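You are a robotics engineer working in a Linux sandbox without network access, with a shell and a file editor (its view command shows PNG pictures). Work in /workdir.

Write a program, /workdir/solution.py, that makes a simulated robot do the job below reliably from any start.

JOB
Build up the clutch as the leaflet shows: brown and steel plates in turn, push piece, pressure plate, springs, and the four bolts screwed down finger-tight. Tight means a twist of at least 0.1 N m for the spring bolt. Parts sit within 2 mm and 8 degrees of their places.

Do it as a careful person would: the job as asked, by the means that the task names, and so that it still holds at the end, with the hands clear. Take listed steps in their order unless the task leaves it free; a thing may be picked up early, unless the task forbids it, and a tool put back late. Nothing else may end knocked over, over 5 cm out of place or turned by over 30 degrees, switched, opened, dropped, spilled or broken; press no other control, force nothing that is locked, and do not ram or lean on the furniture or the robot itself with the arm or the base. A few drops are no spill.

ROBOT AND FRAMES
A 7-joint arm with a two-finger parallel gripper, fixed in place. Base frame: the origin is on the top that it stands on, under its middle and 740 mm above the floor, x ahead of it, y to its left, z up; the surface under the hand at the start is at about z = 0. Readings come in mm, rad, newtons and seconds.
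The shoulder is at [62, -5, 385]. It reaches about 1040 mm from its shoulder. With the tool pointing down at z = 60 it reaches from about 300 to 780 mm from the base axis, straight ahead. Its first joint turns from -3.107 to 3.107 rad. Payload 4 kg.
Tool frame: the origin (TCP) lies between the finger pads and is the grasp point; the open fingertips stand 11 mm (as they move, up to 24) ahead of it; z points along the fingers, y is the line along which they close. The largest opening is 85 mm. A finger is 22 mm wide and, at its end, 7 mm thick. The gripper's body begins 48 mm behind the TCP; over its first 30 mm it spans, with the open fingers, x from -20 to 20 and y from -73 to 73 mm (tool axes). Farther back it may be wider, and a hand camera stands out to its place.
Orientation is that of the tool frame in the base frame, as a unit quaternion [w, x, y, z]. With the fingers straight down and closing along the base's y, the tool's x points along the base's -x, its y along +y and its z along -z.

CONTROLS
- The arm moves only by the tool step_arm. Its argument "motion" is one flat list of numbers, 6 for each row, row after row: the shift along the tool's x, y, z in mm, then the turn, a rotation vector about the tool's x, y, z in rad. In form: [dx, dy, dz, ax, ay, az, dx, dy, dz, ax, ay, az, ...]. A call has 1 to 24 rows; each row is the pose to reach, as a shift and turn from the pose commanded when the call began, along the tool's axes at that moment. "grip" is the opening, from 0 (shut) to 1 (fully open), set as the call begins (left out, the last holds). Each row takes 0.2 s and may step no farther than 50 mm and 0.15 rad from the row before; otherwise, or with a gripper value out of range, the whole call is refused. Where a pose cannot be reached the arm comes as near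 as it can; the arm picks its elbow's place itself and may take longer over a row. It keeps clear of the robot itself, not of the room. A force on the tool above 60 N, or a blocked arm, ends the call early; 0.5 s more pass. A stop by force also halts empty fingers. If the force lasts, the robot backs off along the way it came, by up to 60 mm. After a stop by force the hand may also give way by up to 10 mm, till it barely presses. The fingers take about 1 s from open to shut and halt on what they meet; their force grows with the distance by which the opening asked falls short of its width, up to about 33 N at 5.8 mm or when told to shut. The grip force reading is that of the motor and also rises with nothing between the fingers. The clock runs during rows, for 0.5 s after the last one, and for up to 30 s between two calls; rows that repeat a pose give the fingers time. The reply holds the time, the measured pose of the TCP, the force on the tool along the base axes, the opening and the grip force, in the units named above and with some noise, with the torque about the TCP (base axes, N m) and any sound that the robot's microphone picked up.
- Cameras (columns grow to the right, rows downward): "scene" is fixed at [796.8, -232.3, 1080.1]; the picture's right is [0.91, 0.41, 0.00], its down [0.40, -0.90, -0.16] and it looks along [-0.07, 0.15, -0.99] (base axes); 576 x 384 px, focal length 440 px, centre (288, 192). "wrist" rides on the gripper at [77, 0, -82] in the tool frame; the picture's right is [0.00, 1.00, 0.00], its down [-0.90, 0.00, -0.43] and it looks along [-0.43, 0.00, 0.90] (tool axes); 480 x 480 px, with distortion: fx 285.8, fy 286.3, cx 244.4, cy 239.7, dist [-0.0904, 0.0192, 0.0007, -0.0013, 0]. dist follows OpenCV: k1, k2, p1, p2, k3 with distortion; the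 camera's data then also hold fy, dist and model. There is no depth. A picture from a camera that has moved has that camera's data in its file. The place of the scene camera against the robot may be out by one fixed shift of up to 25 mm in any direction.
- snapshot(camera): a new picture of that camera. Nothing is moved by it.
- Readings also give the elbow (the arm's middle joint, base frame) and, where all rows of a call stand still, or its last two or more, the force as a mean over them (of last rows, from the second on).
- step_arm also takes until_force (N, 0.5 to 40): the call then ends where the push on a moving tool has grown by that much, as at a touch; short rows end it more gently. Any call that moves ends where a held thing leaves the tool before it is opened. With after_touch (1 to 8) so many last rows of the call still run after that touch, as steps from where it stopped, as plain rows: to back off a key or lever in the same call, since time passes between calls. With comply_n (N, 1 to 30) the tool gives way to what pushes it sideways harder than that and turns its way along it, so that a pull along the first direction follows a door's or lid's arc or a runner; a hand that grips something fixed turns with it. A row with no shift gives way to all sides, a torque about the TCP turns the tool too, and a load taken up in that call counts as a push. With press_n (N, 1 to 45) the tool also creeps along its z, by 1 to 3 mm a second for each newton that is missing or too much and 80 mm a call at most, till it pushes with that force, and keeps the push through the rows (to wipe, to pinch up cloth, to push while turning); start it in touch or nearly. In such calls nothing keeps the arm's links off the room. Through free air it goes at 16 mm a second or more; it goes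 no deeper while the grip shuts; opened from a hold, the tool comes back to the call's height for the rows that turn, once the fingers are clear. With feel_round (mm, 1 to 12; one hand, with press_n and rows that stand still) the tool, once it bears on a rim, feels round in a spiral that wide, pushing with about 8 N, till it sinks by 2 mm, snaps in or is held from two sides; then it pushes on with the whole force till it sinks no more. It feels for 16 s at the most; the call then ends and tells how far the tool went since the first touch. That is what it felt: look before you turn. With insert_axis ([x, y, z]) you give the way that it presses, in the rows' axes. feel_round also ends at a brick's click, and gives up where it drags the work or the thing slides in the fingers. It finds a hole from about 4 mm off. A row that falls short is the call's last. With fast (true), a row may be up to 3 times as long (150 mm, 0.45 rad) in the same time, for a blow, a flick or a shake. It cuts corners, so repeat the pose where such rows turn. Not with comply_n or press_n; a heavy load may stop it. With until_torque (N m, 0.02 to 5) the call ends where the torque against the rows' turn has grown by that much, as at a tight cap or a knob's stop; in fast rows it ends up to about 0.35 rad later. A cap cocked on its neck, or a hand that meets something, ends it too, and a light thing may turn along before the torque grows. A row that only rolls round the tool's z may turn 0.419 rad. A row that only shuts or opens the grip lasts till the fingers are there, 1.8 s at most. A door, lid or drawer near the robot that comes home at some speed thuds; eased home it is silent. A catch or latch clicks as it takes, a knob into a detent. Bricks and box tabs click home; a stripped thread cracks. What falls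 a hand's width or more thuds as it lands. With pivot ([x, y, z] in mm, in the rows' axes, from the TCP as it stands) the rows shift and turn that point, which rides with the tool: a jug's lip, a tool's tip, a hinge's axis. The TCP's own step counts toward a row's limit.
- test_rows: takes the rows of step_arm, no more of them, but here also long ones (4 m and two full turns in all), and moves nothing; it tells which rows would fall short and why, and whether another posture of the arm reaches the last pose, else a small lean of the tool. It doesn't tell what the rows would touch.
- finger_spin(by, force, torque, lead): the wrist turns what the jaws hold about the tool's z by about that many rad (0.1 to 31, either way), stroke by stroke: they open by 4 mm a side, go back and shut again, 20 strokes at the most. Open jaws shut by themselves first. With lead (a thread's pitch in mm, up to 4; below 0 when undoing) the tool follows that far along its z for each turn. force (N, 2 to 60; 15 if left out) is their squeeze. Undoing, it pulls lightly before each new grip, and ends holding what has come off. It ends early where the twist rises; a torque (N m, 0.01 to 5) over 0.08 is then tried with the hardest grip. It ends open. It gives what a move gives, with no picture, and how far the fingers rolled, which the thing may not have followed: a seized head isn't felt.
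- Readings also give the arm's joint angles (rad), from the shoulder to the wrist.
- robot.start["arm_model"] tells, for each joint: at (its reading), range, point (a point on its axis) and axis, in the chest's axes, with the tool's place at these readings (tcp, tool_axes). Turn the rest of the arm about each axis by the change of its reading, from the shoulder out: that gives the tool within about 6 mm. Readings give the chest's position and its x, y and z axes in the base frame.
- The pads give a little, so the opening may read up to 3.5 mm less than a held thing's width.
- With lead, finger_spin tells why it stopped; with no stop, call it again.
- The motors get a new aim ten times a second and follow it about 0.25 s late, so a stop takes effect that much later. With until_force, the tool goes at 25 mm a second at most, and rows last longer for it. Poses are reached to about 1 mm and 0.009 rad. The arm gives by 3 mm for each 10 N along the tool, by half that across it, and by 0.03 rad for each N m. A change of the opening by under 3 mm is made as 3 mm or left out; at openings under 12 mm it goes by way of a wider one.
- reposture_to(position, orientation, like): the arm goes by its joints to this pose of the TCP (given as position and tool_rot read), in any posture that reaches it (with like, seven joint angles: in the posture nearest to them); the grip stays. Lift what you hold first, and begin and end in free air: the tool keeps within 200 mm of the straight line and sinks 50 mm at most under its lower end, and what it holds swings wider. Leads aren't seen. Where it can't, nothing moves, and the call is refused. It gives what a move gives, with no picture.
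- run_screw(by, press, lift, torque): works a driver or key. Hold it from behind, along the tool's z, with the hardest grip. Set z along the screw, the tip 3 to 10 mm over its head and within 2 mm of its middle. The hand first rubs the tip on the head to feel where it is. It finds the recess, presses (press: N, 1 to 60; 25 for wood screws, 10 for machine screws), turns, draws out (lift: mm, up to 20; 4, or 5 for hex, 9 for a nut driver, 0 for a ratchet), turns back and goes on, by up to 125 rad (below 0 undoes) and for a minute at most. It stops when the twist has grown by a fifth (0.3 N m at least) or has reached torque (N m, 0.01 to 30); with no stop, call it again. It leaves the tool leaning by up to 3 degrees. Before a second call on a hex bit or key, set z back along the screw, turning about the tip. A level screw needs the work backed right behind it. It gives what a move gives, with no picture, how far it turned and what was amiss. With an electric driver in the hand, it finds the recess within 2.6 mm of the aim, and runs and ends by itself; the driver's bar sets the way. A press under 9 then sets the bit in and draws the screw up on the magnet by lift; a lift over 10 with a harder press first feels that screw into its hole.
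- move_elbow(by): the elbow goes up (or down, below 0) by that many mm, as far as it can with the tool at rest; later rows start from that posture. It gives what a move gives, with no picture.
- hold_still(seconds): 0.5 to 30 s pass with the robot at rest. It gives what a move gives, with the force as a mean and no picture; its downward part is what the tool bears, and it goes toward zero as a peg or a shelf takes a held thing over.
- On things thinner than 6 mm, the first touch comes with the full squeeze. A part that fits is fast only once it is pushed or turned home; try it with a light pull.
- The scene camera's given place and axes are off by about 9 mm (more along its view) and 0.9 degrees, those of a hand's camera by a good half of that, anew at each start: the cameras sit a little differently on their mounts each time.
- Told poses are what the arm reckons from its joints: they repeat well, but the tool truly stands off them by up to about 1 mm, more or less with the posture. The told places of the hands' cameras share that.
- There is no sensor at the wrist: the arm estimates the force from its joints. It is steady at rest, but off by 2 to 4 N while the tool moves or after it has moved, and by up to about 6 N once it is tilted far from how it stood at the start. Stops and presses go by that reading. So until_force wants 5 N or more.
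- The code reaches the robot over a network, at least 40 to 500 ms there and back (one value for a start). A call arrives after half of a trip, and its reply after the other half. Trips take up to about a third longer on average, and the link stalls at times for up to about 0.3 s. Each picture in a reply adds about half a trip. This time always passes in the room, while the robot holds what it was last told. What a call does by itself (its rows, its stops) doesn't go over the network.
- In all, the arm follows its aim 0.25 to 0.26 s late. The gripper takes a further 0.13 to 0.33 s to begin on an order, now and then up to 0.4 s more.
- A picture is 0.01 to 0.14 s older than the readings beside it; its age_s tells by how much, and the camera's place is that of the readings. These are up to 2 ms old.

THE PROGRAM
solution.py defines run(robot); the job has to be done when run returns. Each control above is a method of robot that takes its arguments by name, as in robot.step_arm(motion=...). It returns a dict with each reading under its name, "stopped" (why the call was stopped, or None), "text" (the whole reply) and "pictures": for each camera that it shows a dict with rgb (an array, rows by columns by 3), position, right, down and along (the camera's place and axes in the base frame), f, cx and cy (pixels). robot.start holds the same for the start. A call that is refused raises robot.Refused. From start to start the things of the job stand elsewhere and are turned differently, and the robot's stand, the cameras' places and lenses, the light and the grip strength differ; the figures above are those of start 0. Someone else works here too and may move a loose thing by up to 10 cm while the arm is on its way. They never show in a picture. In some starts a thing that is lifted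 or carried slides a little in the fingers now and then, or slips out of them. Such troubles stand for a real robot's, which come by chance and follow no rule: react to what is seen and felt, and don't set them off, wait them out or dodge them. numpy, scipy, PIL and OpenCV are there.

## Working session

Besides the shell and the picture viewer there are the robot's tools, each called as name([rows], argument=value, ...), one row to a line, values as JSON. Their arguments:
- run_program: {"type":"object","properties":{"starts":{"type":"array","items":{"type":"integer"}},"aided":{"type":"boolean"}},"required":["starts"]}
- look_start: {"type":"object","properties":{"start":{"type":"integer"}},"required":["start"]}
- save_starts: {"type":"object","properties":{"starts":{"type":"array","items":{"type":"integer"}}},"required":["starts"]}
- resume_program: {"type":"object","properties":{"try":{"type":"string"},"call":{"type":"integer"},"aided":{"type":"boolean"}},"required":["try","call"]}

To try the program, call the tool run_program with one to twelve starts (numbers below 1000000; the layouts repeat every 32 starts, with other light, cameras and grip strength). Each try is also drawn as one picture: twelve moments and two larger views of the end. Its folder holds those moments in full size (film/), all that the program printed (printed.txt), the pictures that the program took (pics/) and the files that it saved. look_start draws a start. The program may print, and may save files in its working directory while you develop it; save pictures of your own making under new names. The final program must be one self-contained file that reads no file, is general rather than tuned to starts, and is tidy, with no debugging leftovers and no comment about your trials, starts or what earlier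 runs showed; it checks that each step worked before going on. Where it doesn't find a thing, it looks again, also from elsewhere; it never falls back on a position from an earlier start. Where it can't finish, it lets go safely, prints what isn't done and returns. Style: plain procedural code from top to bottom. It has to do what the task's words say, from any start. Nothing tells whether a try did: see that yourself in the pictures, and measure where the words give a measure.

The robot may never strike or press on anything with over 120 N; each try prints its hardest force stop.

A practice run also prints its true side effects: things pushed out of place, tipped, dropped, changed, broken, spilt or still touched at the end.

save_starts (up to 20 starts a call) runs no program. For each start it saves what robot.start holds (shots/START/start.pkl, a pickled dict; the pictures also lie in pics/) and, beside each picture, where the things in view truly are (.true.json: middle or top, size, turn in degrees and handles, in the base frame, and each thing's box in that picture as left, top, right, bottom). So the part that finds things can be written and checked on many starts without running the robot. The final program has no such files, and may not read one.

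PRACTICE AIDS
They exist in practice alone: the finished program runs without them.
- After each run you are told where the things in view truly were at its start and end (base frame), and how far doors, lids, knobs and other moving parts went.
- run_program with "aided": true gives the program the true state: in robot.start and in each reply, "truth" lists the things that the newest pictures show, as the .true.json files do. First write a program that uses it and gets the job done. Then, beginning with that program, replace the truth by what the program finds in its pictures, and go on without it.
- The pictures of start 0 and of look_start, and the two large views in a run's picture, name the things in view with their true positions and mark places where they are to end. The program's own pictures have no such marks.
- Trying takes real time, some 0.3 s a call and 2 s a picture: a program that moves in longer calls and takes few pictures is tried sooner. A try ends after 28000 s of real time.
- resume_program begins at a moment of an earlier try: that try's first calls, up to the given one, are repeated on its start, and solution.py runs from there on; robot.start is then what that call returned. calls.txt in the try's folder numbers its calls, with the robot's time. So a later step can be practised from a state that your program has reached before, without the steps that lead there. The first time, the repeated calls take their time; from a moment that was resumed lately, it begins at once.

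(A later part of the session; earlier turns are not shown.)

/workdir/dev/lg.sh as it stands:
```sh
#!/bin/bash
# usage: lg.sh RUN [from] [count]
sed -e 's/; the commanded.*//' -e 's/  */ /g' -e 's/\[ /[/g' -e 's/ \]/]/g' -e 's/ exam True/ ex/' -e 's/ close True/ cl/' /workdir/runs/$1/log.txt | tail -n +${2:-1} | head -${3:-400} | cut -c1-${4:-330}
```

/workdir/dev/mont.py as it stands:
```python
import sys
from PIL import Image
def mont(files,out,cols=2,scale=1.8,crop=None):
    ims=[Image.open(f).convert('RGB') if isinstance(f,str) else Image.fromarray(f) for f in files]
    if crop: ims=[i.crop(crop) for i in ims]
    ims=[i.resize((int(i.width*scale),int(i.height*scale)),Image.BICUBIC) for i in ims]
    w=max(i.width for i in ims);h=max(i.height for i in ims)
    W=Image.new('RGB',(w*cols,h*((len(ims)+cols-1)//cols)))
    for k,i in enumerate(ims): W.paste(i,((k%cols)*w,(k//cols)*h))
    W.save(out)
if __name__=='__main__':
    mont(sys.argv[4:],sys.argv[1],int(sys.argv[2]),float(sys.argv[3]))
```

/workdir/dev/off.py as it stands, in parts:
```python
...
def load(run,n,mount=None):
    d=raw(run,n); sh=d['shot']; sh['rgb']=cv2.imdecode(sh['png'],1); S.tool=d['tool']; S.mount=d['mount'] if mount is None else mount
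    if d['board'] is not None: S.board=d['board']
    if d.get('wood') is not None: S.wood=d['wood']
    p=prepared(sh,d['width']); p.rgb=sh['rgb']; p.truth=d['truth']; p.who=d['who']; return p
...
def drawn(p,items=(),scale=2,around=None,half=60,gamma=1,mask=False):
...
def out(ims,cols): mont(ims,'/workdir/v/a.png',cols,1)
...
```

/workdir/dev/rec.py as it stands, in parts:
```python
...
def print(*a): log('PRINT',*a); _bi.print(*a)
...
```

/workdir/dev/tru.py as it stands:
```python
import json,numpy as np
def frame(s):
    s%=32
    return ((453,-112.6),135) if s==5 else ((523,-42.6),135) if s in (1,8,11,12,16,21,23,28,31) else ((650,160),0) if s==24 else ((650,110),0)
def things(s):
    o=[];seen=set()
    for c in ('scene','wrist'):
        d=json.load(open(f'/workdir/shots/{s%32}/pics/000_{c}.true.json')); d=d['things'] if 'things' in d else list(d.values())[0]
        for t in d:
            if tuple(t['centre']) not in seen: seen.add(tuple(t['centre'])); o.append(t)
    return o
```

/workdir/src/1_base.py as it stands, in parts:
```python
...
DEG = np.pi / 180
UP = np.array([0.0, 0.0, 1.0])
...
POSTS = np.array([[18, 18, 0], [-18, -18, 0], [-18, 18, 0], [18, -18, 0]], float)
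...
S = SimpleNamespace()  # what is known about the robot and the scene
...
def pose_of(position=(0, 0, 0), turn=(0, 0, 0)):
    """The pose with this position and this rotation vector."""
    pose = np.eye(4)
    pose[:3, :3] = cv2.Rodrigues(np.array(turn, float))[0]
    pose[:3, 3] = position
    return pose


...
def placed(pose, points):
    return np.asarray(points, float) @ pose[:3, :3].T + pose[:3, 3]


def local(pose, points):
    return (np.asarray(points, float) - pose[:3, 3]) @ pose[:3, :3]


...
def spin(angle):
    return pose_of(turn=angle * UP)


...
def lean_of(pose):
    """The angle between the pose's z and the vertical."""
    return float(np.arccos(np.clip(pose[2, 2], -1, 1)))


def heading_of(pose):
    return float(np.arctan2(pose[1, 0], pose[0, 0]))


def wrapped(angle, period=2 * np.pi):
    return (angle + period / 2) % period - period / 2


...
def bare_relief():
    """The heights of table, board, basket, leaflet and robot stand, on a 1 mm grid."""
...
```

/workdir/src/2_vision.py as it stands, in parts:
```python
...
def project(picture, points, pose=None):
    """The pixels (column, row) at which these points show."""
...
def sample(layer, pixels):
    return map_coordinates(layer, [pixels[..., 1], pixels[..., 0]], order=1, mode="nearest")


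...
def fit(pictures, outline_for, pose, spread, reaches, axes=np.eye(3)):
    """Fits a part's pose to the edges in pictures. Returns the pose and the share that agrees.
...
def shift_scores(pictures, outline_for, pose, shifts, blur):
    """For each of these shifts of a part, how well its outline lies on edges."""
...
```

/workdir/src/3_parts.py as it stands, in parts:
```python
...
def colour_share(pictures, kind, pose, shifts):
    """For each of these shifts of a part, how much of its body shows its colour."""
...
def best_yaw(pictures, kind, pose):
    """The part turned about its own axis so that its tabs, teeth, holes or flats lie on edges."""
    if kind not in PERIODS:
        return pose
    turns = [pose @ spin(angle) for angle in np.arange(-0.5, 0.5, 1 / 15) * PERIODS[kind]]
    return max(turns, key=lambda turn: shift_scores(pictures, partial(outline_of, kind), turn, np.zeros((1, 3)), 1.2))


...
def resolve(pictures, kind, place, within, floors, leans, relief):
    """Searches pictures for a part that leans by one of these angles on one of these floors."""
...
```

```bash
cd /workdir; for s in 5 16; do echo == $s; dev/lg.sh 020_start$s 3 48 190; done
```

```text
== 5
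[47 101s p20] SURVEY pr(180,7,22) fr(-180,-148,23) fr(-330,-148,24) fr(-330,8,21) fr(-180,8,23) st(330,-148,22) st(180,-148,23) st(330,8,22) sp(6,-165,26) sp(53,-162,26) sp(-75,-152,25) sp(1
[53 122s p23] ex bolt [-112.2 -212.9 21.4] L112 y-6 q0.65 |err [34.9 -74. 8.9] L0 y29
[53 122s p23] plan rest 6.0+5.0 w20.6/28.6 tilt 12->37 to [-94. -76. 21.2] L63
[63 147s p24] cl w 20.9 bolt [-112.4 -212.8 21.4] L112 y-6 q0.54 |err [34.9 -74.3 8.9] L0 y29
[82 178s p27] ex bolt [-93.1 -76.5 20.3] L63 y18 q0.67 |err [-72.9 -157.2 6.1] L0 y-7
[82 178s p27] plan direct 4.4+1.5 w20.6/28.6 tilt 0->63 to [18. 18. 106.] L0
[93 200s p28] cl w 20.5 bolt [-93.1 -76.9 20.3] L63 y18 q0.67 |err [-72.6 -156.9 6.1] L0 y-7
[101 214s p28] lower True 0.5
[112 232s p31] exam False bolt [17.2 18.1 106.6] L0 y-23 q0.37 |err [-218.9 -147.4 91.3] L0 y12
[130 265s p40] SURVEY pr(180,7,21) fr(-180,-148,23) fr(-330,-149,24) fr(-330,8,22) fr(-180,8,23) st(330,-148,22) st(180,-148,23) st(330,8,22) sp(6,-165,26) sp(53,-163,26) sp(-75,-152,25) sp(
[136 288s p43] exam False bolt [0. -0. 98.5] L0 y0 q0.40 |err [-194. -146.8 83.2] L0 y-25
[143 311s p46] ex bolt [-34.2 -240.3 14.4] L2 y25 q0.66 |err [0.2 -1.1 -0.9] L0 y0
[143 311s p46] plan direct 0.3+0.2 w13/21 tilt 2->0 to [18. 18. 106.] L0
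[154 332s p47] cl w 13.2 bolt [-34.2 -240.1 14.4] L2 y25 q0.78 |err [0. -1.3 -0.9] L0 y0
[165 350s p47] lower False 17.7
[173 376s p47] FEEL_IN [418.3 -118.6 150.5]
[173 376s p47] lower False 17.3
[182 404s p47] FEEL_IN [424.1 -119.1 150.4]
[182 404s p47] lower False 17.2
[201 435s p50] ex bolt [-95.7 -86.3 23.6] L115 y12 q0.50 |err [-0.9 -1.5 1.2] L108 y8
[201 435s p50] plan rest 4.7+5.6 w20.6/28.6 tilt 36->16 to [-256. -70. 21.2] L63
[214 459s p51] cl w 20.9 bolt [-96.2 -86.7 23.6] L115 y12 q0.39 |err [-0.3 -1.5 1.2] L108 y8
[229 487s p54] ex bolt [-255.1 -71. 20.8] L59 y10 q0.58 |err [-1. -0.7 -0.6] L62 y-2
[229 487s p54] plan direct 2.4+0.7 w13/21 tilt 29->30 to [18. 18. 106.] L0
[242 512s p55] cl w 12.8 bolt [-255.6 -71. 20.8] L59 y10 q0.53 |err [-0.6 -1.1 -0.6] L62 y-2
[249 525s p55] lower False 14.6
[254 549s p55] FEEL_IN [428.1 -118.7 149.8]
[254 549s p55] lower False 14.5
[260 574s p55] FEEL_IN [429.9 -114.4 149.8]
[260 574s p55] lower False 14.5
[279 604s p58] exam False bolt [-94. -76. 26.5] L0 y13 q0.38 |err [9.2 1.5 1.2] L115 y0
[297 636s p67] SURVEY pr(180,7,22) fr(-180,-149,24) fr(-330,-149,24) fr(-180,8,23) fr(-330,8,23) st(330,-148,22) st(330,8,22) st(180,-148,23) sp(6,-165,26) sp(-75,-152,26) sp(101,35,25) sp(5
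[303 659s p70] exam False bolt [0. -0. 98.5] L0 y0 q0.36 |err [-111. 14.2 73.2] L115 y-13
[310 684s p73] ex bolt [-87.1 -67.1 22.5] L115 y16 q0.56 |err [-0.5 -1.1 0.1] L115 y3
[310 684s p73] plan rest 4.3+6.7 w20.6/28.6 tilt 0->0 to [-254. -70. 23.1] L115
[323 707s p74] cl w 20.9 bolt [-87.2 -66.6 22.5] L115 y15 q0.64 |err [-0.8 -1.6 0.1] L115 y2
[340 735s p77] ex bolt [-254.3 -69.5 21.6] L115 y28 q0.58 |err [-0.6 -1.4 -0.8] L115 y-2
[340 735s p77] plan rest 5.5+4.5 w20.6/28.6 tilt 36->16 to [-94. -76. 21.2] L63
[352 763s p78] cl w 20.9 bolt [-254.3 -69.4 21.6] L115 y28 q0.49 |err [-0.7 -1.4 -0.8] L115 y-2
[371 796s p81] ex bolt [-93.1 -76.3 20.4] L63 y23 q0.65 |err [-0.9 -0.4 -0.8] L62 y-2
[371 796s p81] plan direct 4.4+1.5 w20.6/28.6 tilt 0->63 to [18. 18. 106.] L0
[386 822s p82] cl w 20.5 bolt [-93.2 -76.1 20.4] L63 y23 q0.74 |err [-1. -0.6 -0.8] L62 y-2
[395 837s p82] lower False 17.4
[403 855s p82] STOP step_arm feel_in<g<lower<g stopped in row 2: it sank and bears again, or is held from two sides
[403 855s p82] FEEL_IN [433.8 -94.8 122.5]
[403 855s p82] lower False 7.9
[412 875s p82] STOP step_arm feel_in<g<lower<g stopped in row 2: it sank and bears again, or is held from two sides
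[412 875s p82] FEEL_IN [434.2 -97. 122.6]
== 16
[47 86s p20] SURVEY pr(180,8,23) fr(-330,9,26) fr(-330,-147,25) fr(-179,9,24) fr(-180,-147,24) st(330,8,24) st(330,-148,24) st(180,-148,24) sp(83,-163,26) sp(-75,-151,25) sp(-25,-151,25) sp(
[53 107s p23] ex bolt [-128.2 -205.9 23.] L180 y-19 q0.60 |err [-0.8 -0.5 -0.2] L180 y14
[53 107s p23] plan rest 5.1+14.5 w20.6/28.6 tilt 12->53 to [-102. -66. 23.1] L115
[66 129s p24] cl w 20.4 bolt [-127.8 -206.4 23.] L180 y-19 q0.60 |err [-0.7 0.2 -0.2] L180 y14
[85 159s p27] ex bolt [-101.7 -65.1 23.2] L109 y-10 q0.66 |err [-0.2 0.6 0.6] L108 y1
[85 159s p27] plan rest 5.7+5.3 w20.6/28.6 tilt 12->34 to [-102. -66. 21.2] L63
[97 181s p28] cl w 20.4 bolt [-101.4 -64.4 23.2] L109 y-10 q0.49 |err [-0.9 0.3 0.6] L108 y1
[116 206s p31] ex bolt [-101.6 -66.7 21.3] L63 y-6 q0.54 |err [-0.2 0.1 0.1] L62 y5
[116 206s p31] plan direct 4.7+1.3 w20.6/28.6 tilt 0->63 to [18. 18. 106.] L0
[131 228s p32] cl w 20.4 bolt [-101.7 -66.5 21.3] L63 y-6 q0.59 |err [-0.2 -0.2 0.1] L62 y5
[139 240s p32] lower True 0.8
[150 255s p35] ex bolt [17.2 17.9 107.8] L0 y-20 q0.58 |err [0.3 -0.3 1.5] L0 y-1
[158 268s p36] cl w 12.8 bolt [17.5 18.1 107.8] L0 y-20 q0.71 |err [-0.2 -0.3 1.5] L0 y-1
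[166 447s p36] SCREWED True bolt [17.4 18.3 99.1] L0 y-20 q0.71 |err [-0.2 -0.5 -7.2] L0 y-1 [497.2 -42.9 157.3]
[174 459s p39] ex bolt [17.8 17.9 99.5] L0 y-20 q0.65 |err [-0.2 0.1 0.2] L0 y-1
[174 459s p39] DONE 1 bolt
[180 468s p42] ex bolt [86.7 -241.8 11.8] L115 y-22 q0.64 |err [-40.9 28.3 -0.6] L0 y1
[180 468s p42] plan rest 4.8+7.0 w20.6/28.6 tilt 0->0 to [-102. -66. 23.1] L115
[191 486s p43] cl w 20.8 bolt [87. -242. 11.8] L115 y-22 q0.66 |err [-41. 28.6 -0.6] L0 y1
[209 515s p46] ex bolt [-101.1 -66.3 22.5] L115 y15 q0.54 |err [143.7 -22.3 -73.9] L0 y-26
[209 515s p46] plan direct 6.6+1.5 w20.6/28.6 tilt 60->55 to [-18. -18. 106.] L0
[222 540s p47] cl w 20.8 bolt [-101.7 -65.5 22.5] L115 y15 q0.59 |err [143.6 -23.4 -73.9] L0 y-25
[229 554s p47] lower True 0.6
[240 570s p50] exam False bolt [-18.4 -17.5 106.6] L0 y-15 q0.32 |err [50.4 -0.4 7.3] L0 y3
[258 594s p59] SURVEY pr(180,8,24) fr(-329,-147,24) fr(-329,9,25) fr(-180,-147,26) fr(-179,9,24) st(330,-148,24) st(330,8,25) st(180,-147,23) sp(81,-102,25) sp(82,-163,27) sp(-25,-151,26) sp
[264 614s p62] ex bolt [24.2 21.9 74.3] L85 y8 q0.46 |err [-5.5 1.9 -23.2] L0 y26
[264 614s p62] plan NONE
[270 640s p65] exam False bolt [24.2 21.9 74.3] L85 y8 q0.35 |err [-5.5 1.9 -23.2] L0 y26
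[288 668s p74] SURVEY pr(181,8,24) fr(-329,9,25) fr(-329,-147,25) fr(-180,-147,25) fr(-179,9,26) st(330,-148,24) st(330,8,24) st(180,-148,24) sp(-75,-151,26) sp(81,-102,26) sp(82,-163,27) sp
[294 687s p77] exam False bolt [0. 0. 98.5] L0 y0 q0.38 |err [25.1 0.2 -0.8] L0 y18
[300 711s p80] exam False bolt [-131.9 131.7 19.1] L7 y13 q0.36 |err [25.5 -186.4 -80.2] L0 y-29
[308 722s p83] ex bolt [37.3 -249.1 15.7] L0 y-22 q0.57 |err [0.5 0. 0.4] L0 y1
[308 722s p83] plan direct 0.1+0.1 w13/21 tilt 0->0 to [-18. -18. 106.] L0
[319 738s p84] cl w 14.8 bolt [37.1 -248.7 15.7] L0 y-22 q0.77 |err [0.3 -0.4 0.4] L0 y1
[333 755s p84] lower False 18.1
[341 780s p84] FEEL_IN [556.5 -45.1 145.4]
[341 780s p84] lower False 12.4
[350 806s p84] FEEL_IN [546.8 -43.2 151.]
[350 806s p84] lower False 18.0
[369 830s p87] ex bolt [-97. -63.7 23.6] L115 y-29 q0.50 |err [0.6 0.3 1.2] L108 y-22
[369 830s p87] plan rest 5.4+6.8 w20.6/28.6 tilt 0->0 to [-102. -66. 23.1] L115
[378 847s p88] cl w 20.8 bolt [-97. -63.7 23.6] L115 y-29 q0.43 |err [0.6 0.3 1.2] L108 y-22
[393 872s p91] ex bolt [-102. -66.3 22.9] L110 y4 q0.56 |err [0. 1.1 0.4] L108 y-29
[393 872s p91] plan direct 5.9+1.6 w20.6/28.6 tilt 48->62 to [-18. -18. 106.] L0
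[404 894s p92] cl w 20.4 bolt [-101.6 -66.5 22.9] L110 y4 q0.45 |err [-0.1 1.5 0.4] L108 y-30
[413 907s p92] lower False 16.8
[421 932s p92] FEEL_IN [555.9 -28.2 128.9]
[421 932s p92] lower False 17.0
```

```bash
cd /workdir; for s in 2 16 5 7 15 22 25 28; do d=runs/020_start$s; echo $s $(stat -c %y $d/p000.pkl | cut -c12-19) $(stat -c %y $d/log.txt | cut -c12-19) $(stat -c %y $d/film.png | cut -c12-19) $(ls $d/p*.pkl | wc -l) $(tail -1 $d/log.txt); done; df -h /workdir | tail -1; du -sh runs
cat > /tmp/t.py <<'EOF'
exec(open('/workdir/dev/off.py').read())
ims=[]
for run,ns,post in [('020_start5',(28,29,30),0),('020_start16',(47,48,49),1),('020_start7',(29,30,31),0)]:
    for n in ns:
        p=load(run,n); c=placed(S.board,POSTS[post]+106*UP)
        ims.append(drawn(p,scale=3,around=c,half=62))
out(ims,3)
EOF
python3 /tmp/t.py
```

```text
2 09:54:00 10:04:10 00:00:00 47 [190 659s p47] cpu 29
16 09:53:59 10:23:20 00:00:00 211 [888 1809s p211] cpu 371
5 09:54:22 10:14:09 00:00:00 127 [732 1470s p127] cpu 163
7 09:53:59 10:00:08 00:00:00 36 [132 396s p36] cpu 26
15 09:54:21 09:59:59 00:00:00 32 [113 398s p32] cpu 20
22 09:53:59 09:59:43 00:00:00 36 [134 387s p36] cpu 22
25 09:54:19 09:59:19 00:00:00 27 [84 348s p27] cpu 19
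28 09:54:23 09:59:17 00:00:00 26 [81 314s p26] cpu 21
/dev/vda        252G  3.6G   78G   5% /
2.1G	runs
```

View /workdir/v/a.png

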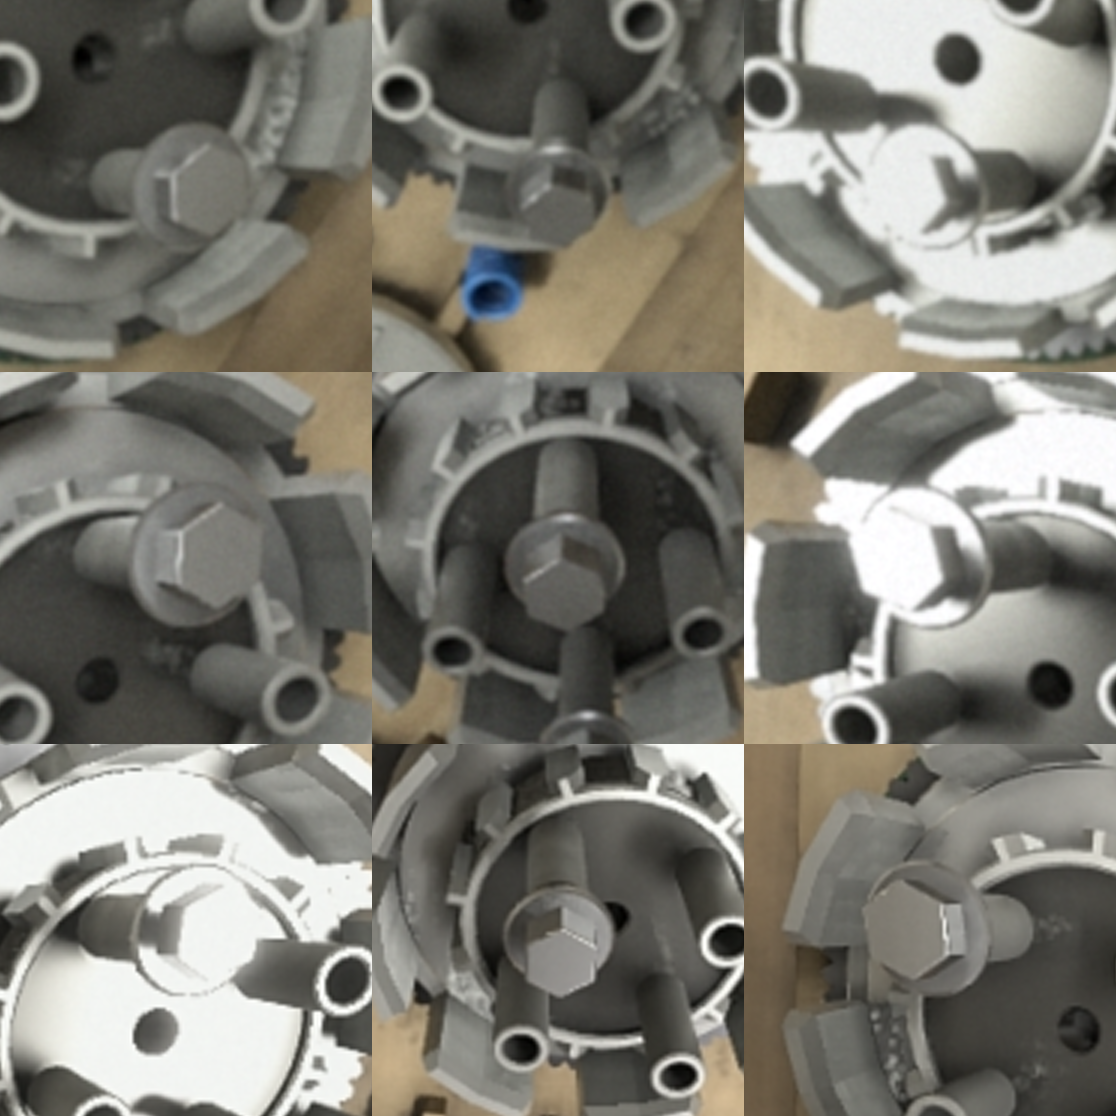

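```bash
cd /workdir; cat > /tmp/t.py <<'EOF'
exec(open('/workdir/dev/off.py').read())
for run,ns,post in [('020_start5',(28,29,30),0),('020_start16',(47,48,49),1),('020_start7',(29,30,31),0),('020_start2',(25,26,27),0)]:
    P=[load(run,n) for n in ns]; pose=S.board@pose_of(POSTS[post]+106.3*UP)
    pose=best_yaw(P,'bolt',pose)
    pose,ag=fit(P,partial(outline_of,'bolt'),pose,(1,1,1,0,0,.1),(3,2,1.5))
    print(run,local(S.board,pose[:3,3]),'agree',ag,'colour',[colour_share([p],'bolt',pose,np.zeros((1,3))) for p in P],'wood',S.wood)
    for p in P:
        u=project(p,placed(pose,[(0,0,10.4),(8.5,0,1.7),(-8.5,0,1.7)])); print('   ',sample(p.redness,u)-S.wood[0],sample(p.blueness,u)-S.wood[1], fit([p],partial(outline_of,'bolt'),pose,(0,)*6,(1.5,))[1])
EOF
python3 /tmp/t.py
```

```text
020_start5 [ 18.11  17.74 106.44] agree 0.5632530120481928 colour [array([1.]), array([1.]), array([1.])] wood [ 0.11 -0.36]
    [-0.1  -0.12 -0.1 ] [0.29 0.33 0.28] 0.6283185840707964
    [-0.1  -0.1  -0.11] [0.29 0.3  0.31] 0.5454545454545454
    [-0.12 -0.12 -0.12] [0.36 0.36 0.36] 0.5229357798165137
020_start16 [-18.39 -17.86 107.1 ] agree 0.5521472392638037 colour [array([1.]), array([0.96]), array([1.])] wood [ 0.11 -0.34]
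    [-0.11 -0.12 -0.1 ] [0.3  0.33 0.29] 0.6481481481481481
    [-0.1  -0.09 -0.11] [0.29 0.27 0.31] 0.5137614678899083
    [-0.11 -0.11 -0.11] [0.35 0.35 0.34] 0.48623853211009177
020_start7 [ 18.29  17.91 106.86] agree 0.6901840490797546 colour [array([1.]), array([0.95]), array([0.99])] wood [ 0.12 -0.35]
    [-0.13 -0.13 -0.13] [0.35 0.35 0.35] 0.6513761467889908
    [-0.11 -0.12 -0.11] [0.31 0.31 0.32] 0.660377358490566
    [-0.09 -0.1  -0.11] [0.25 0.28 0.29] 0.7747747747747747
020_start2 [ 17.94  17.53 106.31] agree 0.5843373493975904 colour [array([1.]), array([0.94]), array([1.])] wood [ 0.13 -0.37]
    [-0.12 -0.11 -0.12] [0.34 0.33 0.34] 0.5982142857142857
    [-0.11 -0.11 -0.1 ] [0.3  0.32 0.29] 0.6238532110091743
    [-0.1  -0.11 -0.09] [0.26 0.29 0.23] 0.4954954954954955
```

```bash
cd /workdir; cat > /tmp/t.py <<'EOF'
exec(open('/workdir/dev/off.py').read())
for run,ns,post in [('020_start5',(28,29,30),0),('020_start16',(47,48,49),1)]:
    P=[load(run,n) for n in ns]; pose=S.board@pose_of(POSTS[post]+106.3*UP); S.bare=bare_relief()
    print([ (a,round(float(shift_scores(P,partial(outline_of,'bolt'),pose@spin(a*DEG),np.zeros((1,3)),1.2)[0]),2), round(refit(P,'bolt',pose@spin(a*DEG),(1,1,1,0,0,.0))[1],2)) for a in range(-30,30,6)])
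    _r=refit
    def refit(*a,**k):
        r=_r(*a,**k); b=np.linalg.inv(S.board)@r[0]; print('   ',b[:3,3],round(lean_of(b)/DEG),round(wrapped(heading_of(b),60*DEG)/DEG),round(r[1],2)); return r
    print(resolve(P,'bolt',pose[:3,3],9,[65,46,84,92],(0,63,115,180),S.bare)[1])
    refit=_r
EOF
python3 /tmp/t.py
```

```text
[(-30, 0.28, 0.5), (-24, 0.3, 0.56), (-18, 0.31, 0.56), (-12, 0.3, 0.57), (-6, 0.27, 0.5), (0, 0.26, 0.47), (6, 0.25, 0.46), (12, 0.25, 0.49), (18, 0.26, 0.48), (24, 0.26, 0.47)]
    [ 16.4   10.78 102.84] 112 -28 0.19
    [ 16.64  10.63 102.03] 110 22 0.21
    [25.08 17.   56.02] 177 15 0.34
    [25.27 17.3  55.62] 177 17 0.36
    [24.9  14.25 57.23] 120 26 0.32
    [24.97 14.3  56.86] 121 4 0.33
    [18.28  6.95 97.09] 117 22 0.34
    [18.1   7.13 97.21] 116 -25 0.31
    [ 16.67  10.95 103.24] 116 -7 0.28
    [ 16.76  11.   102.96] 118 29 0.29
    [19.58 22.17 60.19] 5 15 0.4
    [19.6  22.17 59.66] 7 -20 0.4
0.3050847457627119
[(-30, 0.33, 0.52), (-24, 0.35, 0.59), (-18, 0.34, 0.55), (-12, 0.35, 0.55), (-6, 0.35, 0.5), (0, 0.34, 0.53), (6, 0.32, 0.53), (12, 0.31, 0.5), (18, 0.31, 0.5), (24, 0.31, 0.52)]
    [-13.87 -25.25  58.88] 114 8 0.3
    [-13.87 -25.5   59.34] 113 -16 0.36
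    [-24.64 -13.91  57.97] 115 -20 0.42
    [-24.65 -13.93  57.96] 115 -22 0.38
    [-19.68 -19.86  55.18] 62 -26 0.35
    [-19.81 -20.09  54.84] 63 -21 0.34
    [-20.27 -20.49  58.4 ] 118 -3 0.34
    [-20.22 -20.27  58.11] 119 29 0.37
    [-19.22 -19.96  55.37] 62 19 0.28
    [-19.   -20.06  55.26] 61 26 0.3
    [-13.87 -25.39  55.85] 65 -6 0.32
    [-14.14 -25.49  56.27] 66 14 0.32
0.0
```

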